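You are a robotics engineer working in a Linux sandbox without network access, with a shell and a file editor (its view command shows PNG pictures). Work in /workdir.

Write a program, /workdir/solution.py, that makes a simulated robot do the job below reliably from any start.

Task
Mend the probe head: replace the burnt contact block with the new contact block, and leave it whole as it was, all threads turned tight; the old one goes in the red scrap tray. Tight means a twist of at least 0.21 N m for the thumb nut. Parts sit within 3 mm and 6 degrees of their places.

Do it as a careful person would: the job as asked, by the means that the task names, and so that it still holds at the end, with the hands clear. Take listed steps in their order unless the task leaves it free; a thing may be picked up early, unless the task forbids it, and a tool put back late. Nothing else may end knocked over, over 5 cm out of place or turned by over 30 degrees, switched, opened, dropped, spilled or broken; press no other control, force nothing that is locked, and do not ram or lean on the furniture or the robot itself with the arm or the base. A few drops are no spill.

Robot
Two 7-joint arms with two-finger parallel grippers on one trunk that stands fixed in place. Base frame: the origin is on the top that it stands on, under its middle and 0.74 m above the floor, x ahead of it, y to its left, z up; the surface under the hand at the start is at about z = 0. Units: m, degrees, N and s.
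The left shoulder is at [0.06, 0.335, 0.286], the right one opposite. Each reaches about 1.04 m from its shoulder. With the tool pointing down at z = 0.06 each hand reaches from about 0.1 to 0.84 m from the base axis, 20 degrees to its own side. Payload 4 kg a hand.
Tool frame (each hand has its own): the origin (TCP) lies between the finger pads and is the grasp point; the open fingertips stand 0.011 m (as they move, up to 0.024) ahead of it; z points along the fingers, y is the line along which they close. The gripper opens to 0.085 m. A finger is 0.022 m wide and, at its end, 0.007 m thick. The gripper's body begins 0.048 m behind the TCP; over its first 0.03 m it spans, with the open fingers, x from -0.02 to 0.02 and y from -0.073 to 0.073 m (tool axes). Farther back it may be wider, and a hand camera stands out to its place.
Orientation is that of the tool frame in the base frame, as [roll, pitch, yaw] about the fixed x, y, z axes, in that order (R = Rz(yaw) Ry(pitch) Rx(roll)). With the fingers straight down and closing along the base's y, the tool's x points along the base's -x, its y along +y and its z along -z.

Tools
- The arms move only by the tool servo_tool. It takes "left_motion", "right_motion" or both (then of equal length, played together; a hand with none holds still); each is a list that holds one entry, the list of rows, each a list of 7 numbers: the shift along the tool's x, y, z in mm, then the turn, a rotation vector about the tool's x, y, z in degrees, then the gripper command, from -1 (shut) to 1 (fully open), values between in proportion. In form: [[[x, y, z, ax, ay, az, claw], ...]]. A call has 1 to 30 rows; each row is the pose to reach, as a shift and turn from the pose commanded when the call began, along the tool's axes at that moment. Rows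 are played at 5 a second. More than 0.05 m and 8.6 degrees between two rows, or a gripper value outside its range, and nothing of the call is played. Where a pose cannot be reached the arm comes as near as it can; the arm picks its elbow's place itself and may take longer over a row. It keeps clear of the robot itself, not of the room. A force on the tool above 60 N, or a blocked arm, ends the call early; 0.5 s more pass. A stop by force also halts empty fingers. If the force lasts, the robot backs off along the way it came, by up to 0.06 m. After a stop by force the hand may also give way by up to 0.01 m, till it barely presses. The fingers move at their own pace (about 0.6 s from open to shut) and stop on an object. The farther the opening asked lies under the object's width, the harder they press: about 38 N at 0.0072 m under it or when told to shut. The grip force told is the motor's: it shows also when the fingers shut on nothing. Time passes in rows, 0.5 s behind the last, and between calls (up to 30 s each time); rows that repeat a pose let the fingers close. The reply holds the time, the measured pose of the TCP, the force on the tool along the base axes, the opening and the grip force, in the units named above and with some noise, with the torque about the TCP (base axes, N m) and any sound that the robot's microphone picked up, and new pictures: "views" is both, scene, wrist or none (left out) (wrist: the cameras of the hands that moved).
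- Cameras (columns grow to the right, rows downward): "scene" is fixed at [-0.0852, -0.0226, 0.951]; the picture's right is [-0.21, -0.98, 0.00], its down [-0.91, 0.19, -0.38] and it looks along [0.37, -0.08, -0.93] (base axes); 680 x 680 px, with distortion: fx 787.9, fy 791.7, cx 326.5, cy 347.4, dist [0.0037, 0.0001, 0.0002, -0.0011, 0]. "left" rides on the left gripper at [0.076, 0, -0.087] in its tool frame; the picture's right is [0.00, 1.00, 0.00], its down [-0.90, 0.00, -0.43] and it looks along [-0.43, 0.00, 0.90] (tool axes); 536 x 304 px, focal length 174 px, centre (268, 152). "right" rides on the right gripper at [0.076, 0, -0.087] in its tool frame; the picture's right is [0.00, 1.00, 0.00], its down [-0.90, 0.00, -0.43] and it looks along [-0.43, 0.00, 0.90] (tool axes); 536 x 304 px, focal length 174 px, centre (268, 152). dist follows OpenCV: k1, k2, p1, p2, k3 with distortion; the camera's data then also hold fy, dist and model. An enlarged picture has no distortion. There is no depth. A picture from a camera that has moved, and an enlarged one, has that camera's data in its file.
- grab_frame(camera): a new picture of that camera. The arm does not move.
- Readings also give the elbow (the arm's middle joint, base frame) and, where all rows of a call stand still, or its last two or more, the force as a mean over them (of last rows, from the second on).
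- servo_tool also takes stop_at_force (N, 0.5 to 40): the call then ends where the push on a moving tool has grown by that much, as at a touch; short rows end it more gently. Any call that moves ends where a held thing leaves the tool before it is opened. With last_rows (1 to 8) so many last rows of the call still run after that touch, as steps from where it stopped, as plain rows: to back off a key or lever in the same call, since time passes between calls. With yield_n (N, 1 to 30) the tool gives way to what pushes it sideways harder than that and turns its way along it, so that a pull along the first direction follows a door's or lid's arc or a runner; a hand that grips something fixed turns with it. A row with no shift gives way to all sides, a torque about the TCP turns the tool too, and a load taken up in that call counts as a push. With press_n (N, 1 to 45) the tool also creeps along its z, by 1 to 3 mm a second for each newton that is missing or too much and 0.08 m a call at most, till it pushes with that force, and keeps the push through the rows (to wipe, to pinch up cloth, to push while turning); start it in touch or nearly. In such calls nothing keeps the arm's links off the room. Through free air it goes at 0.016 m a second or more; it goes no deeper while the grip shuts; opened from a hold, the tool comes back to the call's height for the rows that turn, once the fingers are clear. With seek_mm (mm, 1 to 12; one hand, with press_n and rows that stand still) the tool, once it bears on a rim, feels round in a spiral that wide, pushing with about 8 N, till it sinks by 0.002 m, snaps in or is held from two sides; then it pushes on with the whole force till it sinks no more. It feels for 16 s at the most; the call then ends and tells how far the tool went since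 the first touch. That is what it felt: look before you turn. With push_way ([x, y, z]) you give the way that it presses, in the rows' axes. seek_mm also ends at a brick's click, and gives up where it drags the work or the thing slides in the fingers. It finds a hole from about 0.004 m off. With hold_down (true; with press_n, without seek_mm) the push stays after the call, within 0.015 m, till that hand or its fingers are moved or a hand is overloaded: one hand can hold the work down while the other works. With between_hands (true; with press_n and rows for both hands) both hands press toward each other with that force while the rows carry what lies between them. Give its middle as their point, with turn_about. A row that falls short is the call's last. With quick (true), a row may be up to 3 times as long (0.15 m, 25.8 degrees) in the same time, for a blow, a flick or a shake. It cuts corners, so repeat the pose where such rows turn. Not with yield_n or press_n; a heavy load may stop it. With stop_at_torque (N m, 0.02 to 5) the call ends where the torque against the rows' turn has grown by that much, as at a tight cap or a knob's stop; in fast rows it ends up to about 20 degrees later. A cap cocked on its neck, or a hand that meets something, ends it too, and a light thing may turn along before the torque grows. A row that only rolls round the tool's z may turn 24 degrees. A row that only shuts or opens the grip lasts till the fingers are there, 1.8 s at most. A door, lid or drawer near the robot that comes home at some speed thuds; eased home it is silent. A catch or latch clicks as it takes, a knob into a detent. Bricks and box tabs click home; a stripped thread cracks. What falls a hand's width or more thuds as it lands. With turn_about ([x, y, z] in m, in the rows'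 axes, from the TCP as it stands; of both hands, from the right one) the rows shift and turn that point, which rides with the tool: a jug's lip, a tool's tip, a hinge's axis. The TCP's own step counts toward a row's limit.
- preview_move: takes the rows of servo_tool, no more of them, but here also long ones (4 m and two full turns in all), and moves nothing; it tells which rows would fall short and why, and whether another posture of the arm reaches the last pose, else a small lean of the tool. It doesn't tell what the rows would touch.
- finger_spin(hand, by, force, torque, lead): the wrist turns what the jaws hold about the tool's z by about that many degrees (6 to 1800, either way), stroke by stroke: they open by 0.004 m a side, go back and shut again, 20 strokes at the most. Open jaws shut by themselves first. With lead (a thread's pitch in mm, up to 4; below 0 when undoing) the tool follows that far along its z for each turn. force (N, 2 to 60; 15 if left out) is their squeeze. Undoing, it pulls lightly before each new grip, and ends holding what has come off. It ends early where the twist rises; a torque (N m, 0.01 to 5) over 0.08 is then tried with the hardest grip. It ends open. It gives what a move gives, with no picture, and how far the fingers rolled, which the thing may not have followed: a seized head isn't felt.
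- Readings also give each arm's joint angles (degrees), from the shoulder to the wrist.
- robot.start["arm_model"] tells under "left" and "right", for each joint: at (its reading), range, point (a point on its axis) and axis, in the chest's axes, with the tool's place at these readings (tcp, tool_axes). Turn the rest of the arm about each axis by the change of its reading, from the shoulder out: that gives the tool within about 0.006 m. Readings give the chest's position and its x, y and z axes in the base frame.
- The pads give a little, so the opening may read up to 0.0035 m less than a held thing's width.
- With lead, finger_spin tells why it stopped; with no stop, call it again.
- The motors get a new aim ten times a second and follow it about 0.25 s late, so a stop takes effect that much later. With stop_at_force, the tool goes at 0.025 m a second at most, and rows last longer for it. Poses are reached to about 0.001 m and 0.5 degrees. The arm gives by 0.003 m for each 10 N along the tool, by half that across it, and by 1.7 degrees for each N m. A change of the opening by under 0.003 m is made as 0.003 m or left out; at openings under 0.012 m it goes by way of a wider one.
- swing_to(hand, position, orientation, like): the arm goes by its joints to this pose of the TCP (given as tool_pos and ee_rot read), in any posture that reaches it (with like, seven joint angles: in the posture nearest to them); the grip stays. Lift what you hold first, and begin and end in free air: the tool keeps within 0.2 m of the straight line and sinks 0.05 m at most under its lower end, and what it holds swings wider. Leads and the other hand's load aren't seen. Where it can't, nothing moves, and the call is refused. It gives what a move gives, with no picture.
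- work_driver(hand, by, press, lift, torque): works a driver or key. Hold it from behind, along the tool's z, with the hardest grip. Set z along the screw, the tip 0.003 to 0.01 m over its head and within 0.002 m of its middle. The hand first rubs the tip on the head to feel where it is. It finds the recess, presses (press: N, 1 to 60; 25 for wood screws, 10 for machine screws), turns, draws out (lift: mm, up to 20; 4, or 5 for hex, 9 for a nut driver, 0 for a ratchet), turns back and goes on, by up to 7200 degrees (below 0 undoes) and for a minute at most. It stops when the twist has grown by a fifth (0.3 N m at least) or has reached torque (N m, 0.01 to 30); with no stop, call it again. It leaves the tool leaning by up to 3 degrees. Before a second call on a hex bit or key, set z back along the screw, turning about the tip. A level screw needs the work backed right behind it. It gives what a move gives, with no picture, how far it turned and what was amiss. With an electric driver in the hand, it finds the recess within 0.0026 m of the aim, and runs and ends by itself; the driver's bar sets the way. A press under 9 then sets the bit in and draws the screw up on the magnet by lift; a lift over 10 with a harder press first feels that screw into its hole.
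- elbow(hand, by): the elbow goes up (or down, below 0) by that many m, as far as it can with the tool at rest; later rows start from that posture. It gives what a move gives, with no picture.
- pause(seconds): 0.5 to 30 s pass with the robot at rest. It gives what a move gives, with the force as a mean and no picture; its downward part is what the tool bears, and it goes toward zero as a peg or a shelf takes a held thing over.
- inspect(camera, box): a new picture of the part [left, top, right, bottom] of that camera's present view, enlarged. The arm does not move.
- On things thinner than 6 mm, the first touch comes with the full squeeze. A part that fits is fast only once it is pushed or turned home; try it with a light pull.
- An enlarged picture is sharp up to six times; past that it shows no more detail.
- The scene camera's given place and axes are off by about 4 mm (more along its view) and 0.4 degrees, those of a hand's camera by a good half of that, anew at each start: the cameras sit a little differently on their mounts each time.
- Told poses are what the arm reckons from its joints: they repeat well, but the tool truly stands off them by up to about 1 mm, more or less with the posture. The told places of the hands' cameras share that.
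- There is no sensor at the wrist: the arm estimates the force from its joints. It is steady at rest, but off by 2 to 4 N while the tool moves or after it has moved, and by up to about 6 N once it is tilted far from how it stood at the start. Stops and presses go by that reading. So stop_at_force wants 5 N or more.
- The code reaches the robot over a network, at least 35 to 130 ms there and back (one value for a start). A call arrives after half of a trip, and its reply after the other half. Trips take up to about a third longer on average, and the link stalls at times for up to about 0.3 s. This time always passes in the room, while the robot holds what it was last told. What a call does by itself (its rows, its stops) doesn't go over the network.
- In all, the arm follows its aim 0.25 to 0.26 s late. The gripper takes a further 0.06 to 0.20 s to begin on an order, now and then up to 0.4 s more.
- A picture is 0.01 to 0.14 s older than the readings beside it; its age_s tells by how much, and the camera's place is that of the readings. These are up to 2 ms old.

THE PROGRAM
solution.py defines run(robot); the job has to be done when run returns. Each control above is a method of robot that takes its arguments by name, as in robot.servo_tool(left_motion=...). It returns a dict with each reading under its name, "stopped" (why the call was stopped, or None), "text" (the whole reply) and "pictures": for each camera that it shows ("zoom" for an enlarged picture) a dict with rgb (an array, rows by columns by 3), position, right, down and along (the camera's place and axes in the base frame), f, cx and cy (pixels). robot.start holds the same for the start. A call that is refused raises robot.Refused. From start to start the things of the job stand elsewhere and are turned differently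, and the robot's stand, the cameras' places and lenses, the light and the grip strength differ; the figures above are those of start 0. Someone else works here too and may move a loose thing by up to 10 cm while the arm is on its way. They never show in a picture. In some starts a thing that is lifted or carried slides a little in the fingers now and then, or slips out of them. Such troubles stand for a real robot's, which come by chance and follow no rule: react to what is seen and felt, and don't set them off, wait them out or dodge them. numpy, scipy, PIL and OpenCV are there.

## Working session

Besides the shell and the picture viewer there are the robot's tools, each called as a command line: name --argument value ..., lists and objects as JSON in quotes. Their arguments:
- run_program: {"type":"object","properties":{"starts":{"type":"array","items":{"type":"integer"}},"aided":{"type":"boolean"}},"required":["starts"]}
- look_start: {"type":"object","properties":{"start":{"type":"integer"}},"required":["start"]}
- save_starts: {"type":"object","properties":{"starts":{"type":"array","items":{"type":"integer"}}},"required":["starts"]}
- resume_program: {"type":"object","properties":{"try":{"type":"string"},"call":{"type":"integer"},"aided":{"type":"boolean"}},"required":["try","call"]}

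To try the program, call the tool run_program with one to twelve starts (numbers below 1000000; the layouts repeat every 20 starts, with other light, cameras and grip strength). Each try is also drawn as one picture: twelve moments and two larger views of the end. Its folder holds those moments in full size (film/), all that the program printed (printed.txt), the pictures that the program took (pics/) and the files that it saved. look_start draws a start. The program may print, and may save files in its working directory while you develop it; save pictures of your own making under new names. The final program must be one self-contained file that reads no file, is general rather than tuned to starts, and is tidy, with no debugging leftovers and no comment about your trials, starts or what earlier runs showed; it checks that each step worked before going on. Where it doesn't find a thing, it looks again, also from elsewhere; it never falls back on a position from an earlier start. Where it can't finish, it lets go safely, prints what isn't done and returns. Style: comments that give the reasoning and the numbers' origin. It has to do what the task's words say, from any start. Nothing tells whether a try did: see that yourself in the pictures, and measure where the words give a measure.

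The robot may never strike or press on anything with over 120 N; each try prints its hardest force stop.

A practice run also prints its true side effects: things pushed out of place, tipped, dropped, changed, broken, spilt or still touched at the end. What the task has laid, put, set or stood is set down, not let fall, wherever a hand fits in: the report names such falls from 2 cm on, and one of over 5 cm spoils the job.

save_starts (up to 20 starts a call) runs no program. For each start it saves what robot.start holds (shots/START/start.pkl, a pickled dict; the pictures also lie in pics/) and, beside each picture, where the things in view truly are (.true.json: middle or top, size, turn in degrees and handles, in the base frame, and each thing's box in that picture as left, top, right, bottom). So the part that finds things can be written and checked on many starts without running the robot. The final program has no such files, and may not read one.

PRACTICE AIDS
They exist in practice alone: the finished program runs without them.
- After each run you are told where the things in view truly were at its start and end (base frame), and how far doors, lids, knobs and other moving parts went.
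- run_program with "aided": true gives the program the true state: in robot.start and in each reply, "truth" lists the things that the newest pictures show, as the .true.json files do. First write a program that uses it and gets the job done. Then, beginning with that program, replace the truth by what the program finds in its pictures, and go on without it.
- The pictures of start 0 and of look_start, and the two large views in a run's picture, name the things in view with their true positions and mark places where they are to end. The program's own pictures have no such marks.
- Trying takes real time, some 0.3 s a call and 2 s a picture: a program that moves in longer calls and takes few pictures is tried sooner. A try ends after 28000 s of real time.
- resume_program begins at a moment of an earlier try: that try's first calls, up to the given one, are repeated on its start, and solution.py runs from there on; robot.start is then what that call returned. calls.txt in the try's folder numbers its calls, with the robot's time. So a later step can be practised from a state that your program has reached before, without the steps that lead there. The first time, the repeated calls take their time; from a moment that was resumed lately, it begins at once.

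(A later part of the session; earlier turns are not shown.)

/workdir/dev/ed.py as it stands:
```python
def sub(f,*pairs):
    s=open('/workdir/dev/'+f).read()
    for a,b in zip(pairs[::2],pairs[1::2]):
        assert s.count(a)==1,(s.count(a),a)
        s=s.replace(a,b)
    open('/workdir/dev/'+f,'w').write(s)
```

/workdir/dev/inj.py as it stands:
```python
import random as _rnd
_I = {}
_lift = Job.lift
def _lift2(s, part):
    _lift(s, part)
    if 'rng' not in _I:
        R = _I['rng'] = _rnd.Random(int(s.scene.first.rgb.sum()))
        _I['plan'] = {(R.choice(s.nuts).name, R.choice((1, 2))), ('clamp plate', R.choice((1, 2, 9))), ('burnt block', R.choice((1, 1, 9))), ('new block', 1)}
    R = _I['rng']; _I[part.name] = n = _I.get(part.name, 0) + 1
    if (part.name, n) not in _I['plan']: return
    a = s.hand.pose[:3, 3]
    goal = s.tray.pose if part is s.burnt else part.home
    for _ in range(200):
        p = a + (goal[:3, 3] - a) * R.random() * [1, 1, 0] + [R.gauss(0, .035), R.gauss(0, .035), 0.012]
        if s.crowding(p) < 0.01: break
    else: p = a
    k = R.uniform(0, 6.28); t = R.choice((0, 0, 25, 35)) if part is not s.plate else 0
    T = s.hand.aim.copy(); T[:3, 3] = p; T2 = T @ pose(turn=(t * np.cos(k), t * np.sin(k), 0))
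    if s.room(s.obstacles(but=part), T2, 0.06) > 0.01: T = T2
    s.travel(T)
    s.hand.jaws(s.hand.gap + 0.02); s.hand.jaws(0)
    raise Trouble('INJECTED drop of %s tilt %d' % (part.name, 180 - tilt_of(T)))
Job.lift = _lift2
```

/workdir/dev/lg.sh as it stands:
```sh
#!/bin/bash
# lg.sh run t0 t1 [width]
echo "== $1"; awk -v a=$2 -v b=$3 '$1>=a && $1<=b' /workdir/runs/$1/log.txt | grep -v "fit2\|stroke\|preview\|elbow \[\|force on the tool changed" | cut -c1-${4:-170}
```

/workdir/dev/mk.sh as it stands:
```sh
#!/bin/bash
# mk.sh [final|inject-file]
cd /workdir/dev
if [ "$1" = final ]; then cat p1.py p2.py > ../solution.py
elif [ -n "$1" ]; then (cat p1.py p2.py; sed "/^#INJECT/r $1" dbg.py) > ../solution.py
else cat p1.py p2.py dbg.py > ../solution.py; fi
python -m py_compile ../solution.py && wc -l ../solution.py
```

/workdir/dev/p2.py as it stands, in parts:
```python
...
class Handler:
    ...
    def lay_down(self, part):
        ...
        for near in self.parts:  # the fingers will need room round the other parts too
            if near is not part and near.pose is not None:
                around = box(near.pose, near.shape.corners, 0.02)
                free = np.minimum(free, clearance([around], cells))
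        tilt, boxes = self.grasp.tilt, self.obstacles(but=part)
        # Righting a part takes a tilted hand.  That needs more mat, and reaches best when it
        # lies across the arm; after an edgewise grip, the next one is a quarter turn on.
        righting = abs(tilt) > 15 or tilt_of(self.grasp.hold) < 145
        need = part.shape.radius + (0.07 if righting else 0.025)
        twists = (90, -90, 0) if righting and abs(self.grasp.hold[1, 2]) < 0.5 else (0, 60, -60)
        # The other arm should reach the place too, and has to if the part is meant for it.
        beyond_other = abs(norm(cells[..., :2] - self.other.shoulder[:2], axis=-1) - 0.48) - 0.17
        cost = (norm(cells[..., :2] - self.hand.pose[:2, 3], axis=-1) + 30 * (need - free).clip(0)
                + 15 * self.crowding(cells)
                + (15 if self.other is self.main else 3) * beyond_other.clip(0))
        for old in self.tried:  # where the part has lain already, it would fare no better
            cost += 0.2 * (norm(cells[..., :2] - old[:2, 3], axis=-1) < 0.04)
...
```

```bash
cd /workdir && dev/lg.sh 030_start118 0 900 200; dev/lg.sh 031_start118 0 900 260
```

```text
== 030_start118
   0.0 main right
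 604.0 parked left [280.2 580.1 419.8] y48.2 t179.8 [-15.5, 2.0, 35.1, 84.2, -1.0, 94.1, 2.3]
 608.4 EXAM clamp plate 0 0.88 [288.9 -48.7   8.1] y60.4 t6.6
 608.4 PICK clamp plate w 0.04 tilt 0 sq False [306.5 -22.   26.3] y60.4 t173.4 twist 8 gap 0.058 hold [-31.    0.   19.8] y-0.0 t180.0
 614.0 still clamp plate True
 619.0 closed 0.0403 F 45 [ 0.3 -0.4  0.5] fz -0.9
 629.6 TOUCH clamp plate [0.5 0.4 1.2] fz 2.8 hold [-31.    0.   19.8] y-0.0 t180.0
 637.3 EXAM clamp plate 0 0.89 [ 309.2 -178.5    5.6] y-147.9 t0.0
 637.3 PICK clamp plate w 0.04 tilt 0 sq True [ 309.2 -178.5   22.4] y32.1 t180.0 twist 0 gap 0.058 hold [ 0.   0.  16.8] y180.0 t180.0
 643.1 still clamp plate True
 648.8 closed 0.0399 F 44.2 [-0.5 -0.1  0.3] fz -0.7
 654.9 fit1 clamp pla 0.78 [273.2 149.5  69.8] y-97.8 t0.6 ERR [-0.8  0.5  2.8] y0.2 t0
 654.9 fit1 clamp pla 0.51 [274.7 152.6  63.4] y-94.6 t18.9 ERR [ 0.7  3.6 -3.6] y3.4 t0
 654.9 fit1 clamp pla 0.57 [272.1 151.3  78.3] y-101.0 t18.6 ERR [-1.9  2.3 11.3] y-3.0 t0
 654.9 fit1 clamp pla 0.74 [272.3 149.8  75.2] y-98.0 t20.2 ERR [-1.7  0.8  8.2] y0.0 t0
 654.9 fit1 clamp pla 0.48 [273.8 150.3  70. ] y-94.1 t26.7 ERR [-0.2  1.3  3. ] y3.9 t0
 654.9 fit1 clamp pla 0.61 [271.4 152.   81.4] y-101.3 t26.7 ERR [-2.6  3.  14.4] y-3.3 t0
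 654.9 fit1 clamp pla 0.72 [274.  149.3  73.4] y-98.0 t19.7 ERR [0.  0.3 6.4] y-0.0 t0
 654.9 fit1 clamp pla 0.51 [275.  150.7  70.9] y-94.8 t27.1 ERR [1.  1.7 3.9] y3.2 t0
 654.9 fit1 clamp pla 0.58 [275.7 151.1  80.3] y-93.7 t28.4 ERR [ 1.7  2.1 13.3] y4.3 t0
 656.9 fit1 clamp pla 0.76 [274.6 148.8  68. ] y-98.1 t0.1 ERR [-1.4  0.8  3. ] y-0.1 t0
 656.9 fit1 clamp pla 0.53 [275.6 152.   60.7] y-96.0 t18.6 ERR [-0.4  4.  -4.3] y2.0 t0
 656.9 fit1 clamp pla 0.58 [273.7 150.7  75. ] y-101.7 t18.8 ERR [-2.3  2.7 10. ] y-3.7 t0
 656.9 fit1 clamp pla 0.72 [273.6 149.   72.3] y-98.0 t20.4 ERR [-2.4  1.   7.3] y0.0 t0
 656.9 fit1 clamp pla 0.50 [275.9 151.1  63.1] y-95.3 t26.9 ERR [-0.1  3.1 -1.9] y2.7 t0
 656.9 fit1 clamp pla 0.58 [273.3 150.5  74.8] y-101.3 t27.9 ERR [-2.7  2.5  9.8] y-3.3 t0
 656.9 fit1 clamp pla 0.69 [275.4 148.6  71.1] y-98.1 t19.3 ERR [-0.6  0.6  6.1] y-0.1 t0
 656.9 fit1 clamp pla 0.51 [274.  151.1  62.9] y-101.2 t27.4 ERR [-2.   3.1 -2.1] y-3.2 t0
 656.9 fit1 clamp pla 0.56 [275.4 150.6  69.9] y-93.7 t27.3 ERR [-0.6  2.6  4.9] y4.3 t0
 662.4 TOUCH clamp plate [-0.5 -0.   2.6] fz 0.6 hold [ 1.2 -1.7 20.4] y-179.8 t179.6
 669.3 EXAM clamp plate 0 0.75 [273.9 148.7  42.2] y82.2 t0.0
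 669.3 PICK clamp plate w 0.04 tilt 0 sq True [273.9 148.7  59. ] y82.2 t180.0 twist 15 gap 0.058 hold [ 0.  -0.  16.8] y-0.0 t180.0
 675.3 still clamp plate True
 679.0 closed 0.0399 F 45.1 [ 0.6 -0.1 -0.2] fz -0.3
 682.0 fit1 clamp pla 0.76 [273.8 148.8  73.3] y81.8 t0.8 ERR [-1.2  0.8  3.3] y-0.2 t0
 682.0 fit1 clamp pla 0.57 [274.1 149.2  72.2] y78.1 t18.8 ERR [-0.9  1.2  2.2] y-3.9 t0
 682.0 fit1 clamp pla 0.51 [275.4 151.7  66.5] y85.1 t18.7 ERR [ 0.4  3.7 -3.5] y3.1 t0
 682.0 fit1 clamp pla 0.72 [274.6 148.5  76.5] y81.8 t19.3 ERR [-0.4  0.5  6.5] y-0.2 t0
 682.0 fit1 clamp pla 0.56 [273.3 149.1  70.6] y86.2 t27.9 ERR [-1.7  1.1  0.6] y4.2 t0
 682.0 fit1 clamp pla 0.51 [272.8 150.9  68.3] y78.1 t27.0 ERR [-2.2  2.9 -1.7] y-3.9 t0
 682.0 fit1 clamp pla 0.71 [272.8 149.2  77.7] y81.7 t20.2 ERR [-2.2  1.2  7.7] y-0.3 t0
 682.0 fit1 clamp pla 0.59 [273.8 149.5  73.1] y77.8 t28.6 ERR [-1.2  1.5  3.1] y-4.2 t0
 682.0 fit1 clamp pla 0.52 [275.3 151.9  67.1] y85.1 t27.0 ERR [ 0.3  3.9 -2.9] y3.1 t0
 683.9 fit1 clamp pla 0.78 [274.5 148.1  67.4] y81.4 t0.3 ERR [-1.5  1.1  3.4] y-0.6 t1
 683.9 fit1 clamp pla 0.58 [273.3 150.4  76.3] y77.9 t19.1 ERR [-2.7  3.4 12.3] y-4.1 t1
 683.9 fit1 clamp pla 0.54 [275.7 151.5  58.4] y83.3 t17.9 ERR [-0.3  4.5 -5.6] y1.3 t1
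 683.9 fit1 clamp pla 0.72 [275.5 148.1  71.3] y81.4 t20.0 ERR [-0.5  1.1  7.3] y-0.6 t1
 683.9 fit1 clamp pla 0.59 [274.6 148.5  66.2] y84.8 t28.5 ERR [-1.4  1.5  2.2] y2.8 t1
 683.9 fit1 clamp pla 0.50 [273.9 150.8  62.7] y77.7 t25.9 ERR [-2.1  3.8 -1.3] y-4.3 t1
 683.9 fit1 clamp pla 0.70 [273.7 148.5  71.2] y81.3 t19.2 ERR [-2.3  1.5  7.2] y-0.7 t1
 683.9 fit1 clamp pla 0.58 [273.7 149.8  72.4] y77.3 t27.6 ERR [-2.3  2.8  8.4] y-4.7 t1
 683.9 fit1 clamp pla 0.52 [275.6 150.9  63.6] y84.7 t26.9 ERR [-0.4  3.9 -0.4] y2.7 t1
 689.4 TOUCH clamp plate [-0.6  0.1  4. ] fz 0.4 hold [ 0.1 -1.6 16.2] y0.5 t179.1
 696.0 EXAM clamp plate 0 0.76 [273.7 148.3  42.3] y82.2 t0.0
 696.0 PICK clamp plate w 0.04 tilt 0 sq True [273.7 148.3  59.1] y82.2 t180.0 twist 15 gap 0.058 hold [ 0.  -0.  16.8] y-0.0 t180.0
 701.8 still clamp plate True
 706.0 closed 0.0399 F 44.2 [0.8 0.2 0.5] fz -0.5
 708.9 fit1 clamp pla 0.77 [273.2 148.3  72.7] y81.6 t0.7 ERR [-1.8  0.3  3.7] y0.6 t0
 708.9 fit1 clamp pla 0.58 [273.6 148.4  71.9] y77.7 t18.5 ERR [-1.4  0.4  2.9] y-3.3 t0
 708.9 fit1 clamp pla 0.51 [275.3 151.4  64.4] y84.5 t19.0 ERR [ 0.3  3.4 -4.6] y3.5 t0
 708.9 fit1 clamp pla 0.71 [274.1 148.3  77.1] y81.5 t19.8 ERR [-0.9  0.3  8.1] y0.5 t0
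 708.9 fit1 clamp pla 0.60 [273.3 148.9  72.1] y85.8 t27.5 ERR [-1.7  0.9  3.1] y4.8 t0
 708.9 fit1 clamp pla 0.52 [272.5 151.   67.3] y78.4 t26.5 ERR [-2.5  3.  -1.7] y-2.6 t0
 708.9 fit1 clamp pla 0.71 [272.3 148.5  77.1] y81.5 t19.9 ERR [-2.7  0.5  8.1] y0.5 t0
 708.9 fit1 clamp pla 0.59 [273.1 149.4  73. ] y77.1 t27.9 ERR [-1.9  1.4  4. ] y-3.9 t0
 708.9 fit1 clamp pla 0.52 [274.2 151.3  69.2] y84.4 t27.4 ERR [-0.8  3.3  0.2] y3.4 t0
 710.8 fit1 clamp pla 0.77 [274.5 148.3  67.8] y81.8 t0.6 ERR [-1.5  1.3  2.8] y-0.2 t1
 710.8 fit1 clamp pla 0.57 [273.6 150.1  75.6] y78.4 t18.4 ERR [-2.4  3.1 10.6] y-3.6 t1
 710.8 fit1 clamp pla 0.52 [275.4 151.6  59.2] y83.7 t18.5 ERR [-0.6  4.6 -5.8] y1.7 t1
 710.8 fit1 clamp pla 0.70 [275.5 148.1  71.6] y81.7 t19.8 ERR [-0.5  1.1  6.6] y-0.3 t1
 710.8 fit1 clamp pla 0.57 [275.1 148.4  68.6] y85.3 t27.6 ERR [-0.9  1.4  3.6] y3.3 t1
 710.8 fit1 clamp pla 0.49 [274.1 150.8  65. ] y78.8 t27.3 ERR [-1.9  3.8  0. ] y-3.2 t1
 710.8 fit1 clamp pla 0.68 [273.5 148.8  72.7] y82.0 t19.4 ERR [-2.5  1.8  7.7] y-0.0 t1
 710.8 fit1 clamp pla 0.61 [272.9 150.7  77.1] y77.8 t27.1 ERR [-3.1  3.7 12.1] y-4.2 t1
 710.8 fit1 clamp pla 0.51 [275.4 151.3  64.8] y84.9 t26.4 ERR [-0.6  4.3 -0.2] y2.9 t1
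 716.2 TOUCH clamp plate [-1.   0.1  3.5] fz 0.8 hold [-0.4 -1.9 17.2] y0.5 t179.2
 723.0 EXAM clamp plate 0 0.76 [274.1 148.2  42.2] y81.9 t0.0
 723.0 PICK clamp plate w 0.04 tilt 0 sq True [277.6 172.9  59. ] y81.9 t180.0 twist 14 gap 0.058 hold [-25.    0.   16.8] y-0.0 t180.0
 729.0 still clamp plate True
 733.2 closed 0.0399 F 44.5 [ 0.5 -0.1 -0.4] fz -0.4
 736.1 fit1 clamp pla 0.78 [273.4 147.1  72. ] y82.3 t0.9 ERR [-1.6 -0.9  2. ] y0.3 t0
 736.1 fit1 clamp pla 0.55 [273.7 145.9  69.8] y78.8 t19.5 ERR [-1.3 -2.1 -0.2] y-3.2 t0
 736.1 fit1 clamp pla 0.44 [273.7 148.9  73.4] y78.5 t19.0 ERR [-1.3  0.9  3.4] y-3.5 t0
 736.1 fit1 clamp pla 0.69 [274.4 148.6  75.9] y82.3 t19.1 ERR [-0.6  0.6  5.9] y0.3 t0
 736.1 fit1 clamp pla 0.54 [274.  147.3  74.6] y86.9 t27.8 ERR [-1.  -0.7  4.6] y4.9 t0
 736.1 fit1 clamp pla 0.44 [276.  151.   70.7] y85.8 t26.9 ERR [1.  3.  0.7] y3.8 t0
 736.1 fit1 clamp pla 0.69 [272.7 148.8  76.6] y82.3 t19.5 ERR [-2.3  0.8  6.6] y0.3 t0
 736.1 fit1 clamp pla 0.56 [272.8 145.9  73.4] y78.6 t28.0 ERR [-2.2 -2.1  3.4] y-3.4 t0
 736.1 fit1 clamp pla 0.45 [275.6 150.7  69.3] y83.5 t27.2 ERR [ 0.6  2.7 -0.7] y1.5 t0
 738.0 fit1 clamp pla 0.82 [275.5 149.6  67.6] y82.2 t0.8 ERR [-1.5  0.6  2.6] y0.2 t1
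 738.0 fit1 clamp pla 0.59 [275.6 146.8  65.7] y78.7 t18.9 ERR [-1.4 -2.2  0.7] y-3.3 t1
 738.0 fit1 clamp pla 0.40 [275.4 148.9  68.1] y86.1 t20.3 ERR [-1.6 -0.1  3.1] y4.1 t1
 738.0 fit1 clamp pla 0.67 [276.4 149.9  71.4] y82.2 t19.0 ERR [-0.6  0.9  6.4] y0.2 t1
 738.0 fit1 clamp pla 0.59 [276.7 148.3  71. ] y78.7 t27.8 ERR [-0.3 -0.7  6. ] y-3.3 t1
 738.0 fit1 clamp pla 0.42 [276.7 147.6  70.3] y86.1 t27.6 ERR [-0.3 -1.4  5.3] y4.1 t1
 738.0 fit1 clamp pla 0.65 [274.8 150.4  71.2] y82.2 t18.7 ERR [-2.2  1.4  6.2] y0.2 t1
 738.0 fit1 clamp pla 0.57 [275.2 147.3  67.2] y78.2 t27.6 ERR [-1.8 -1.7  2.2] y-3.8 t1
 738.0 fit1 clamp pla 0.43 [276.6 149.4  64.8] y84.7 t27.7 ERR [-0.4  0.4 -0.2] y2.7 t1
 743.5 TOUCH clamp plate [-0.8  0.4  2.3] fz 0.2 hold [-25.2  -1.5  17.3] y-0.1 t179.2
 750.9 EXAM clamp plate 0 0.77 [273.7 149.   41.6] y-98.1 t0.0
 750.9 >> Done: fit the clamp plate
== 031_start118
   0.0 main right
 622.4 parked left [280.2 580.1 419.8] y48.2 t179.8 [-15.5, 2.0, 35.1, 84.2, -1.0, 94.1, 2.3]
 626.8 EXAM clamp plate 0 0.79 [294.3 -48.3  23.5] y-117.4 t89.8
 626.8 PICK clamp plate w 0.006 tilt 0 sq False [294.2 -48.7  53.3] y62.6 t179.3 twist 11 gap 0.024 hold [ 0.  -0.  29.8] y-180.0 t90.0
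 632.8 still clamp plate True
 636.7 closed 0.0061 F 43.1 [ 0.8  0.6 -0.1] fz -0.8
 648.0 TOUCH clamp plate [0.2 0.4 2.7] fz -1.7 hold [ 0.  -0.  29.8] y-180.0 t90.0
 658.0 EXAM clamp plate 0 0.91 [ 278.1 -230.9    3. ] y28.1 t0.0
 658.0 PICK clamp plate w 0.04 tilt 0 sq False [ 277.5 -231.2   23.7] y28.1 t165.0 twist 2 gap 0.058 hold [ 6.  -0.  19.8] y-0.0 t165.0
 663.5 still clamp plate True
 669.2 closed 0.0399 F 44.5 [0.4 0.6 0.7] fz 3.9
 682.3 >>   there is nothing under the clamp plate
 690.7 servo_tool [ 28  25  -3 137   5  17  -4] ['stopped in row 12 (right hand): the held thing left the tool; the commanded pose is now the measured one']
 696.3 >>   the clamp plate has slipped
 701.8 EXAM clamp plate 0 0.91 [ 308.9 -193.8    3. ] y26.9 t0.0
 701.8 PICK clamp plate w 0.04 tilt 0 sq True [ 308.9 -193.8   22.8] y26.9 t180.0 twist -2 gap 0.058 hold [ 0.  -0.  19.8] y-0.0 t180.0
 707.4 still clamp plate True
 713.0 closed 0.0399 F 44.7 [ 0.2  0.2 -0. ] fz -0.3
 719.5 fit1 clamp pla 0.79 [273.3 149.1  75.6] y81.7 t0.8 ERR [-0.7  1.1  2.6] y-0.3 t180
 719.5 fit1 clamp pla 0.59 [273.5 150.   75.4] y78.0 t18.5 ERR [-0.5  2.   2.4] y-4.0 t180
 719.5 fit1 clamp pla 0.52 [275.3 152.2  66.9] y85.1 t19.3 ERR [ 1.3  4.2 -6.1] y3.1 t180
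 719.5 fit1 clamp pla 0.68 [274.2 148.8  79.7] y81.8 t19.3 ERR [0.2 0.8 6.7] y-0.2 t180
 719.5 fit1 clamp pla 0.54 [275.2 149.6  74.8] y77.6 t26.7 ERR [1.2 1.6 1.8] y-4.4 t180
 719.5 fit1 clamp pla 0.50 [276.  150.6  71.2] y84.8 t26.6 ERR [ 2.   2.6 -1.8] y2.8 t180
 719.5 fit1 clamp pla 0.69 [272.3 149.3  79.7] y81.7 t19.3 ERR [-1.7  1.3  6.7] y-0.3 t180
 719.5 fit1 clamp pla 0.56 [273.3 150.   75. ] y77.7 t27.3 ERR [-0.7  2.   2. ] y-4.3 t180
 719.5 fit1 clamp pla 0.50 [274.4 151.6  71.4] y84.5 t27.3 ERR [ 0.4  3.6 -1.6] y2.5 t180
 721.5 fit1 clamp pla 0.78 [274.4 148.2  67.7] y82.4 t0.0 ERR [-1.6  0.2  2.7] y0.4 t180
 721.5 fit1 clamp pla 0.58 [273.6 150.1  75.1] y79.0 t18.8 ERR [-2.4  2.1 10.1] y-3.0 t180
 721.5 fit1 clamp pla 0.52 [274.8 151.9  58.8] y81.1 t18.9 ERR [-1.2  3.9 -6.2] y-0.9 t180
 721.5 fit1 clamp pla 0.71 [275.2 148.1  70.6] y82.2 t18.7 ERR [-0.8  0.1  5.6] y0.2 t180
 721.5 fit1 clamp pla 0.58 [275.1 149.4  69.6] y86.4 t28.3 ERR [-0.9  1.4  4.6] y4.4 t180
 721.5 fit1 clamp pla 0.51 [274.  151.1  63.4] y78.7 t27.2 ERR [-2.   3.1 -1.6] y-3.3 t180
 721.5 fit1 clamp pla 0.71 [273.5 148.6  71.9] y82.4 t19.6 ERR [-2.5  0.6  6.9] y0.4 t180
 721.5 fit1 clamp pla 0.56 [273.  150.7  75.5] y78.6 t27.2 ERR [-3.   2.7 10.5] y-3.4 t180
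 721.5 fit1 clamp pla 0.49 [275.8 150.6  63.7] y85.1 t26.8 ERR [-0.2  2.6 -1.3] y3.1 t180
 726.9 TOUCH clamp plate [-0.2  0.6  3. ] fz -0.1 hold [ 0.8 -1.4 16.7] y0.0 t179.6
 733.8 EXAM clamp plate 0 0.77 [274.4 148.9  42. ] y81.8 t0.0
 733.8 PICK clamp plate w 0.04 tilt 0 sq True [274.4 148.9  58.8] y81.8 t180.0 twist 15 gap 0.058 hold [ 0.  -0.  16.8] y-0.0 t180.0
 739.3 still clamp plate True
 743.6 closed 0.0399 F 45 [ 0.3 -0.1  0.2] fz -0.4
 746.5 fit1 clamp pla 0.81 [273.6 148.   73. ] y82.1 t0.6 ERR [-1.4  0.   3. ] y0.1 t180
 746.5 fit1 clamp pla 0.59 [273.6 148.9  73.5] y78.2 t19.4 ERR [-1.4  0.9  3.5] y-3.8 t180
 746.5 fit1 clamp pla 0.54 [275.5 151.8  65. ] y85.4 t19.5 ERR [ 0.5  3.8 -5. ] y3.4 t180
 746.5 fit1 clamp pla 0.73 [274.5 148.1  76.9] y82.1 t19.7 ERR [-0.5  0.1  6.9] y0.1 t180
 746.5 fit1 clamp pla 0.54 [275.4 148.4  73.3] y78.1 t27.5 ERR [0.4 0.4 3.3] y-3.9 t180
 746.5 fit1 clamp pla 0.51 [274.4 150.4  68.3] y82.2 t26.6 ERR [-0.6  2.4 -1.7] y0.2 t180
 746.5 fit1 clamp pla 0.71 [272.6 148.4  76.9] y82.3 t19.1 ERR [-2.4  0.4  6.9] y0.3 t180
 746.5 fit1 clamp pla 0.59 [273.4 149.2  75.2] y78.4 t28.0 ERR [-1.6  1.2  5.2] y-3.6 t180
 746.5 fit1 clamp pla 0.53 [274.3 151.2  71.9] y84.9 t26.8 ERR [-0.7  3.2  1.9] y2.9 t180
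 748.3 fit1 clamp pla 0.78 [275.2 147.6  68.5] y82.1 t0.4 ERR [-0.8  0.6  3.5] y0.1 t179
 748.3 fit1 clamp pla 0.59 [274.4 149.3  75.8] y78.9 t18.7 ERR [-1.6  2.3 10.8] y-3.1 t179
 748.3 fit1 clamp pla 0.52 [276.1 151.2  59.5] y83.9 t18.5 ERR [ 0.1  4.2 -5.5] y1.9 t179
 748.3 fit1 clamp pla 0.68 [276.3 147.7  72.5] y82.0 t19.7 ERR [0.3 0.7 7.5] y-0.0 t179
 748.3 fit1 clamp pla 0.56 [276.2 149.2  70.6] y86.6 t28.3 ERR [0.2 2.2 5.6] y4.6 t179
 748.3 fit1 clamp pla 0.50 [273.8 150.7  60.8] y77.8 t27.3 ERR [-2.2  3.7 -4.2] y-4.2 t179
 748.3 fit1 clamp pla 0.68 [274.5 148.   72.8] y82.1 t19.2 ERR [-1.5  1.   7.8] y0.1 t179
 748.3 fit1 clamp pla 0.56 [275.  149.   70.6] y77.8 t27.7 ERR [-1.   2.   5.6] y-4.2 t179
 748.3 fit1 clamp pla 0.51 [276.8 150.   63.3] y85.2 t26.6 ERR [ 0.8  3.  -1.7] y3.2 t179
 753.6 TOUCH clamp plate [-0.6  0.   3.4] fz 0.7 hold [-0.3 -1.3 16.9] y0.0 t179.0
 760.4 EXAM clamp plate 0 0.74 [273.6 149.1  41.2] y-98.2 t0.0
 760.4 >> Done: fit the clamp plate
```

```bash
cd /workdir && grep -i "stopped" runs/031_start118/log.txt | cut -c1-170; sed -i 's/grep -v "fit2/grep -v "fit1\\|fit2/' dev/lg.sh; cd dev; python - <<'E'
from ed import sub
sub('p2.py','''need = part.shape.radius + (0.07 if righting else 0.025)''','''need = max(part.shape.radius + 0.025, 0.095 * righting)''')
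E
./mk.sh inj.py
```

```text
 648.0 servo_tool [-15  43   0 129 -42  45  84] ["stopped in row 10 (right hand): the force on the tool changed by as much as was asked; the commanded pose now lies on th
 690.7 servo_tool [ 28  25  -3 137   5  17  -4] ['stopped in row 12 (right hand): the held thing left the tool; the commanded pose is now the measured one']
 726.9 servo_tool [ 55  46 -17  87  17  48   2] ["stopped in row 15 (right hand): the force on the tool changed by as much as was asked; the commanded pose now lies on th
 753.6 servo_tool [ 56  46 -17  87  17  49   2] ["stopped in row 14 (right hand): the force on the tool changed by as much as was asked; the commanded pose now lies on th
1560 ../solution.py
```

run_program --starts '[46,73,79,81,82,83,84,85,87,88,90,95]' --aided true

```text
start 46: the program ran to its end; ended at 1810 s after 1144 calls; force stops 0; side effects: none; picture: runs/032_start46/film.png
truly, at the start (base frame, m): new contact block middle [0.26, -0.115, 0.023], turned -73.0 degrees; clamp plate middle [0.28, 0.146, 0.039], turned -87.0 degrees; thumb nut middle [0.278, 0.194, 0.05], turned -87.0 degrees; thumb nut middle [0.283, 0.098, 0.05], turned -87.0 degrees; burnt contact block middle [0.28, 0.146, 0.04], turned -87.0 degrees; red scrap tray top [0.492, -0.157, 0.004], turned -68.0 degrees; leaflet middle [0.465, 0.227, 0.133], turned -93.0 degrees; red scrap tray middle [0.492, -0.157, 0.015], turned -68.0 degrees
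truly, at the end (base frame, m): new contact block middle [0.28, 0.146, 0.04], turned 93.0 degrees; clamp plate middle [0.279, 0.147, 0.039], turned -87.0 degrees; thumb nut middle [0.278, 0.194, 0.05], turned -134.0 degrees; thumb nut middle [0.283, 0.098, 0.05], turned -153.0 degrees; burnt contact block middle [0.457, -0.129, 0.018], turned -22.0 degrees; red scrap tray top [0.492, -0.157, 0.004], turned -69.0 degrees; red scrap tray middle [0.492, -0.157, 0.015], turned -69.0 degrees; leaflet middle [0.465, 0.227, 0.133], turned -93.0 degrees
574   INJECTED drop of burnt block tilt 0
636   INJECTED drop of new block tilt 35
834   stopped in row 14 (right hand): the held thing left the tool; the commanded pose is now the measured one
899   stopped in row 3 (right hand): the held thing left the tool; the commanded pose is now the measured one
1240   stopped in row 5 (right hand): the held thing left the tool; the commanded pose is now the measured one
1268   INJECTED drop of second thumb nut tilt 0
clock 1809 calls 1144 real 1703

start 73: the program ran to its end; ended at 2178 s after 1339 calls; force stops 0; side effects: none; picture: runs/032_start73/film.png
truly, at the start (base frame, m): new contact block middle [0.151, -0.218, 0.017], turned 91.0 degrees; clamp plate middle [0.311, 0.024, 0.039], turned -103.0 degrees; thumb nut middle [0.322, 0.071, 0.05], turned -103.0 degrees; thumb nut middle [0.3, -0.023, 0.05], turned -103.0 degrees; burnt contact block middle [0.311, 0.024, 0.04], turned -103.0 degrees; red scrap tray top [0.358, -0.305, 0.004], turned -103.0 degrees; leaflet middle [0.601, -0.106, 0.133], turned -107.0 degrees; red scrap tray middle [0.358, -0.305, 0.015], turned -103.0 degrees
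truly, at the end (base frame, m): new contact block middle [0.311, 0.024, 0.04], turned 77.0 degrees; clamp plate middle [0.311, 0.024, 0.039], turned -105.0 degrees; thumb nut middle [0.322, 0.07, 0.05], turned 76.0 degrees; thumb nut middle [0.3, -0.023, 0.05], turned 56.0 degrees; burnt contact block middle [0.364, -0.28, 0.021], turned -64.0 degrees; red scrap tray top [0.358, -0.305, 0.004], turned -103.0 degrees; red scrap tray middle [0.358, -0.305, 0.015], turned -103.0 degrees; leaflet middle [0.601, -0.106, 0.133], turned -107.0 degrees
281   INJECTED drop of first thumb nut tilt 24
592   INJECTED drop of clamp plate tilt 0
651   INJECTED drop of burnt block tilt 25
675   the fingers did not get down to the burnt block
705   the left hand cannot get at the burnt block
929   the new block has been moved
967   INJECTED drop of new block tilt 0
1112   the first thumb nut does not go home
1182   the first thumb nut does not go home
1251   the first thumb nut does not go home
1321   the first thumb nut does not go home
1388   the first thumb nut does not go home
1457   the first thumb nut does not go home
1527   the first thumb nut does not go home
1595   the first thumb nut does not go home
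2064   the second thumb nut does not run down
clock 2178 calls 1339 real 2162

start 79: the program ran to its end; ended at 1590 s after 972 calls; force stops 0; side effects: none; picture: runs/032_start79/film.png
truly, at the start (base frame, m): new contact block middle [0.162, 0.163, 0.017], turned 122.0 degrees; clamp plate middle [0.263, 0.203, 0.039], turned -83.0 degrees; thumb nut middle [0.257, 0.25, 0.05], turned -83.0 degrees; thumb nut middle [0.268, 0.155, 0.05], turned -83.0 degrees; burnt contact block middle [0.263, 0.203, 0.04], turned -83.0 degrees; red scrap tray top [0.46, -0.086, 0.004], turned -99.0 degrees; red scrap tray middle [0.46, -0.086, 0.015], turned -99.0 degrees; leaflet middle [0.449, 0.315, 0.133], turned -78.0 degrees
truly, at the end (base frame, m): new contact block middle [0.262, 0.203, 0.04], turned -83.0 degrees; clamp plate middle [0.262, 0.203, 0.039], turned -83.0 degrees; thumb nut middle [0.257, 0.25, 0.05], turned 120.0 degrees; thumb nut middle [0.268, 0.155, 0.05], turned -121.0 degrees; burnt contact block middle [0.46, -0.086, 0.021], turned -148.0 degrees; red scrap tray top [0.46, -0.086, 0.004], turned -99.0 degrees; red scrap tray middle [0.46, -0.086, 0.015], turned -99.0 degrees
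463   INJECTED drop of second thumb nut tilt 0
768   INJECTED drop of new block tilt 25
812   stopped in row 5 (right hand): the held thing left the tool; the commanded pose is now the measured one
920   INJECTED drop of clamp plate tilt 0
984   stopped in row 15 (right hand): the held thing left the tool; the commanded pose is now the measured one
clock 1589 calls 972 real 1526

start 81: the program ran to its end; ended at 1615 s after 984 calls; force stops 0; side effects: none; picture: runs/032_start81/film.png
truly, at the start (base frame, m): new contact block middle [0.147, 0.005, 0.023], turned 145.0 degrees; clamp plate middle [0.256, 0.131, 0.039], turned -133.0 degrees; thumb nut middle [0.288, 0.167, 0.05], turned -133.0 degrees; thumb nut middle [0.224, 0.096, 0.05], turned -133.0 degrees; burnt contact block middle [0.256, 0.131, 0.04], turned -133.0 degrees; red scrap tray top [0.176, -0.15, 0.004], turned -161.0 degrees; leaflet middle [0.498, 0.025, 0.133], turned -144.0 degrees; red scrap tray middle [0.176, -0.15, 0.015], turned -161.0 degrees
truly, at the end (base frame, m): new contact block middle [0.256, 0.131, 0.04], turned -133.0 degrees; clamp plate middle [0.256, 0.132, 0.039], turned -133.0 degrees; thumb nut middle [0.288, 0.167, 0.05], turned 104.0 degrees; thumb nut middle [0.224, 0.096, 0.05], turned -91.0 degrees; burnt contact block middle [0.176, -0.149, 0.021], turned -121.0 degrees; red scrap tray top [0.176, -0.15, 0.004], turned -161.0 degrees; red scrap tray middle [0.176, -0.15, 0.015], turned -161.0 degrees; leaflet middle [0.498, 0.025, 0.133], turned -144.0 degrees
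249   INJECTED drop of first thumb nut tilt 0
607   INJECTED drop of clamp plate tilt 0
687   INJECTED drop of burnt block tilt 0
898   INJECTED drop of new block tilt 0
clock 1614 calls 984 real 1524

start 82: the program ran to its end; ended at 1449 s after 888 calls; force stops 0; side effects: none; picture: runs/032_start82/film.png
truly, at the start (base frame, m): new contact block middle [0.138, 0.087, 0.017], turned 125.0 degrees; clamp plate middle [0.277, 0.143, 0.039], turned -75.0 degrees; thumb nut middle [0.265, 0.19, 0.05], turned -75.0 degrees; thumb nut middle [0.289, 0.097, 0.05], turned -75.0 degrees; burnt contact block middle [0.277, 0.143, 0.04], turned -75.0 degrees; red scrap tray top [0.464, -0.121, 0.004], turned -69.0 degrees; red scrap tray middle [0.464, -0.121, 0.015], turned -69.0 degrees; leaflet middle [0.486, 0.229, 0.133], turned -86.0 degrees
truly, at the end (base frame, m): new contact block middle [0.277, 0.143, 0.04], turned -76.0 degrees; clamp plate middle [0.276, 0.143, 0.039], turned -76.0 degrees; thumb nut middle [0.265, 0.19, 0.049], turned 20.0 degrees; thumb nut middle [0.289, 0.097, 0.05], turned -61.0 degrees; burnt contact block middle [0.464, -0.122, 0.021], turned -152.0 degrees; red scrap tray top [0.464, -0.121, 0.004], turned -69.0 degrees; red scrap tray middle [0.464, -0.121, 0.015], turned -69.0 degrees; leaflet middle [0.486, 0.229, 0.133], turned -86.0 degrees
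499   INJECTED drop of clamp plate tilt 0
538   INJECTED drop of burnt block tilt 0
623   INJECTED drop of new block tilt 0
803   INJECTED drop of first thumb nut tilt 0
clock 1448 calls 888 real 1469

start 83: the program ran to its end; ended at 50 s after 40 calls; force stops 0; side effects: none; picture: runs/032_start83/film.png
truly, at the start (base frame, m): new contact block middle [0.224, 0.091, 0.017], turned -147.0 degrees; clamp plate middle [0.359, 0.133, 0.039], turned -97.0 degrees; thumb nut middle [0.365, 0.181, 0.05], turned -97.0 degrees; thumb nut middle [0.353, 0.085, 0.05], turned -97.0 degrees; burnt contact block middle [0.359, 0.133, 0.04], turned -97.0 degrees; red scrap tray top [0.435, -0.176, 0.004], turned -120.0 degrees; leaflet middle [0.588, 0.197, 0.133], turned -88.0 degrees; red scrap tray middle [0.435, -0.176, 0.015], turned -120.0 degrees
truly, at the end (base frame, m): new contact block middle [0.224, 0.091, 0.017], turned -147.0 degrees; clamp plate middle [0.359, 0.133, 0.039], turned -97.0 degrees; thumb nut middle [0.365, 0.181, 0.05], turned -97.0 degrees; thumb nut middle [0.353, 0.085, 0.05], turned -97.0 degrees; burnt contact block middle [0.359, 0.133, 0.04], turned -97.0 degrees; leaflet middle [0.588, 0.197, 0.133], turned -88.0 degrees
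48 Stopped: the views of the head do not agree.  Not done: find the probe head; find the new block; take off the first thumb nut; take off the second thu
clock 50 calls 40 real 66

start 84: the program ran to its end; ended at 1456 s after 859 calls; force stops 0; side effects: none; picture: runs/032_start84/film.png
truly, at the start (base frame, m): new contact block middle [0.094, 0.092, 0.017], turned 156.0 degrees; clamp plate middle [0.343, 0.18, 0.039], turned -102.0 degrees; thumb nut middle [0.353, 0.227, 0.05], turned -102.0 degrees; thumb nut middle [0.333, 0.133, 0.05], turned -102.0 degrees; burnt contact block middle [0.343, 0.18, 0.04], turned -102.0 degrees; red scrap tray top [0.453, -0.142, 0.004], turned -97.0 degrees; red scrap tray middle [0.453, -0.142, 0.015], turned -97.0 degrees; leaflet middle [0.584, 0.18, 0.133], turned -82.0 degrees
truly, at the end (base frame, m): new contact block middle [0.343, 0.18, 0.04], turned 78.0 degrees; clamp plate middle [0.342, 0.18, 0.039], turned -102.0 degrees; thumb nut middle [0.353, 0.227, 0.05], turned -123.0 degrees; thumb nut middle [0.333, 0.133, 0.05], turned -81.0 degrees; burnt contact block middle [0.454, -0.141, 0.021], turned -154.0 degrees; red scrap tray top [0.453, -0.142, 0.004], turned -97.0 degrees; red scrap tray middle [0.453, -0.142, 0.015], turned -97.0 degrees; leaflet middle [0.585, 0.18, 0.133], turned -82.0 degrees
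495   INJECTED drop of clamp plate tilt 0
583   INJECTED drop of burnt block tilt 0
661   INJECTED drop of new block tilt 25
870   INJECTED drop of first thumb nut tilt 35
clock 1456 calls 859 real 1374

start 85: the program ran to its end; ended at 1352 s after 801 calls; force stops 0; side effects: none; picture: runs/032_start85/film.png
truly, at the start (base frame, m): new contact block middle [0.219, -0.007, 0.017], turned 112.0 degrees; clamp plate middle [0.349, 0.056, 0.039], turned -100.0 degrees; thumb nut middle [0.357, 0.104, 0.05], turned -100.0 degrees; thumb nut middle [0.341, 0.009, 0.05], turned -100.0 degrees; burnt contact block middle [0.349, 0.056, 0.04], turned -100.0 degrees; red scrap tray top [0.44, -0.291, 0.004], turned -69.0 degrees; leaflet middle [0.59, 0.127, 0.133], turned -83.0 degrees; red scrap tray middle [0.44, -0.291, 0.015], turned -69.0 degrees
truly, at the end (base frame, m): new contact block middle [0.349, 0.056, 0.04], turned 80.0 degrees; clamp plate middle [0.348, 0.056, 0.039], turned -100.0 degrees; thumb nut middle [0.357, 0.104, 0.05], turned -120.0 degrees; thumb nut middle [0.341, 0.009, 0.05], turned 64.0 degrees; burnt contact block middle [0.439, -0.291, 0.021], turned -173.0 degrees; red scrap tray top [0.44, -0.291, 0.004], turned -69.0 degrees; red scrap tray middle [0.44, -0.291, 0.015], turned -69.0 degrees
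473   INJECTED drop of second thumb nut tilt 0
569   INJECTED drop of burnt block tilt 0
645   INJECTED drop of new block tilt 24
727   the clamp plate has slipped
clock 1351 calls 801 real 1317

start 87: the program ran to its end; ended at 1327 s after 789 calls; force stops 0; side effects: none; picture: runs/032_start87/film.png
truly, at the start (base frame, m): new contact block middle [0.194, -0.056, 0.017], turned -171.0 degrees; clamp plate middle [0.256, 0.185, 0.039], turned -78.0 degrees; thumb nut middle [0.247, 0.232, 0.05], turned -78.0 degrees; thumb nut middle [0.266, 0.138, 0.05], turned -78.0 degrees; burnt contact block middle [0.256, 0.185, 0.04], turned -78.0 degrees; red scrap tray top [0.339, -0.178, 0.004], turned -53.0 degrees; leaflet middle [0.474, 0.269, 0.133], turned -67.0 degrees; red scrap tray middle [0.339, -0.178, 0.015], turned -53.0 degrees
truly, at the end (base frame, m): new contact block middle [0.256, 0.185, 0.04], turned -78.0 degrees; clamp plate middle [0.256, 0.185, 0.039], turned -79.0 degrees; thumb nut middle [0.247, 0.232, 0.05], turned -70.0 degrees; thumb nut middle [0.266, 0.138, 0.05], turned -147.0 degrees; burnt contact block middle [0.338, -0.178, 0.021], turned -151.0 degrees; red scrap tray top [0.339, -0.178, 0.004], turned -53.0 degrees; red scrap tray middle [0.339, -0.178, 0.015], turned -53.0 degrees
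255   INJECTED drop of first thumb nut tilt 25
648   INJECTED drop of new block tilt 25
725   INJECTED drop of clamp plate tilt 0
clock 1326 calls 789 real 1240

start 88: the program ran to its end; ended at 57 s after 41 calls; force stops 0; side effects: none; picture: runs/032_start88/film.png
truly, at the start (base frame, m): new contact block middle [0.354, 0.203, 0.017], turned 43.0 degrees; clamp plate middle [0.447, 0.076, 0.039], turned -167.0 degrees; thumb nut middle [0.494, 0.087, 0.05], turned -167.0 degrees; thumb nut middle [0.4, 0.065, 0.05], turned -167.0 degrees; burnt contact block middle [0.447, 0.076, 0.04], turned -167.0 degrees; red scrap tray top [0.237, -0.184, 0.004], turned 160.0 degrees; leaflet middle [0.6, -0.19, 0.133], turned -170.0 degrees; red scrap tray middle [0.237, -0.184, 0.015], turned 160.0 degrees
truly, at the end (base frame, m): new contact block middle [0.354, 0.203, 0.017], turned 43.0 degrees; clamp plate middle [0.447, 0.076, 0.039], turned -167.0 degrees; thumb nut middle [0.494, 0.087, 0.05], turned -167.0 degrees; thumb nut middle [0.4, 0.065, 0.05], turned -167.0 degrees; burnt contact block middle [0.447, 0.076, 0.04], turned -167.0 degrees; red scrap tray top [0.237, -0.184, 0.004], turned 160.0 degrees; leaflet middle [0.6, -0.19, 0.133], turned -170.0 degrees; red scrap tray middle [0.237, -0.184, 0.015], turned 160.0 degrees
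56 Stopped: the views of the head do not agree.  Not done: find the probe head; find the new block; take off the first thumb nut; take off the second thu
clock 57 calls 41 real 63

start 90: the program ran to its end; ended at 1357 s after 787 calls; force stops 0; side effects: none; picture: runs/032_start90/film.png
truly, at the start (base frame, m): new contact block middle [0.435, 0.235, 0.017], turned -145.0 degrees; clamp plate middle [0.308, 0.187, 0.039], turned -89.0 degrees; thumb nut middle [0.307, 0.235, 0.05], turned -89.0 degrees; thumb nut middle [0.309, 0.139, 0.05], turned -89.0 degrees; burnt contact block middle [0.308, 0.187, 0.04], turned -89.0 degrees; red scrap tray top [0.525, -0.1, 0.004], turned -111.0 degrees; leaflet middle [0.606, 0.301, 0.133], turned -87.0 degrees; red scrap tray middle [0.525, -0.1, 0.015], turned -111.0 degrees
truly, at the end (base frame, m): new contact block middle [0.308, 0.187, 0.04], turned 91.0 degrees; clamp plate middle [0.307, 0.188, 0.039], turned -89.0 degrees; thumb nut middle [0.307, 0.235, 0.05], turned 151.0 degrees; thumb nut middle [0.309, 0.139, 0.05], turned -175.0 degrees; burnt contact block middle [0.525, -0.099, 0.021], turned 27.0 degrees; red scrap tray top [0.525, -0.1, 0.004], turned -111.0 degrees; red scrap tray middle [0.525, -0.1, 0.015], turned -111.0 degrees
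238   INJECTED drop of first thumb nut tilt 24
488   INJECTED drop of clamp plate tilt 0
560   stopped in row 4 (right hand): the held thing left the tool; the commanded pose is now the measured one
587   stopped in row 4 (right hand): the held thing left the tool; the commanded pose is now the measured one
678   INJECTED drop of new block tilt 25
711   stopped in row 8 (right hand): the held thing left the tool; the commanded pose is now the measured one
824   the jaws missed the first thumb nut
clock 1356 calls 787 real 1254

start 95: the program ran to its end; ended at 1347 s after 781 calls; force stops 0; side effects: none; picture: runs/032_start95/film.png
truly, at the start (base frame, m): new contact block middle [0.117, 0.043, 0.017], turned -114.0 degrees; clamp plate middle [0.252, 0.147, 0.039], turned -76.0 degrees; thumb nut middle [0.241, 0.193, 0.05], turned -76.0 degrees; thumb nut middle [0.264, 0.1, 0.05], turned -76.0 degrees; burnt contact block middle [0.252, 0.147, 0.04], turned -76.0 degrees; red scrap tray top [0.476, -0.149, 0.004], turned -82.0 degrees; leaflet middle [0.447, 0.326, 0.133], turned -87.0 degrees; red scrap tray middle [0.476, -0.149, 0.015], turned -82.0 degrees
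truly, at the end (base frame, m): new contact block middle [0.252, 0.146, 0.041], turned -75.0 degrees; clamp plate middle [0.247, 0.145, 0.05], turned -74.0 degrees; thumb nut middle [0.36, 0.005, 0.008], turned 26.0 degrees; thumb nut middle [0.2, 0.03, 0.008], turned 46.0 degrees; burnt contact block middle [0.475, -0.149, 0.021], turned -156.0 degrees; red scrap tray top [0.476, -0.149, 0.004], turned -82.0 degrees; leaflet middle [0.447, 0.326, 0.133], turned -87.0 degrees; red scrap tray middle [0.476, -0.149, 0.015], turned -82.0 degrees
500   INJECTED drop of clamp plate tilt 0
587   INJECTED drop of new block tilt 35
701   stopped in row 7 (right hand): the held thing left the tool; the commanded pose is now the measured one
757   stopped in row 18 (right hand): the held thing left the tool; the commanded pose is now the measured one
765   the right hand cannot get at the clamp plate
784   the left hand cannot get at the clamp plate
808   the right hand cannot get at the clamp plate
828   the left hand cannot get at the clamp plate
852   the right hand cannot get at the clamp plate
872   the left hand cannot get at the clamp plate
894   the right hand cannot get at the clamp plate
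913   the left hand cannot get at the clamp plate
936   the right hand cannot get at the clamp plate
956   the left hand cannot get at the clamp plate
977   the right hand cannot get at the clamp plate
997   the left hand cannot get at the clamp plate
997   sixteen attempts at the clamp plate have failed
1021   the right hand cannot get at the clamp plate
1041   the left hand cannot get at the clamp plate
1064   the right hand cannot get at the clamp plate
1084   the left hand cannot get at the clamp plate
1107   the right hand cannot get at the clamp plate
1126   the left hand cannot get at the clamp plate
1152   the right hand cannot get at the clamp plate
1174   the left hand cannot get at the clamp plate
1197   the right hand cannot get at the clamp plate
1217   the left hand cannot get at the clamp plate
1240   the right hand cannot get at the clamp plate
1259   the left hand cannot get at the clamp plate
1282   the right hand cannot get at the clamp plate
1302   the left hand cannot get at the clamp plate
1325   the right hand cannot get at the clamp plate
1344   the left hand cannot get at the clamp plate
1344 Stopped: sixteen attempts at the clamp plate have failed.  Not done: fit the clamp plate; screw on the first thumb nut; screw on the second thumb nut;
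clock 1344 calls 781 real 1151
```

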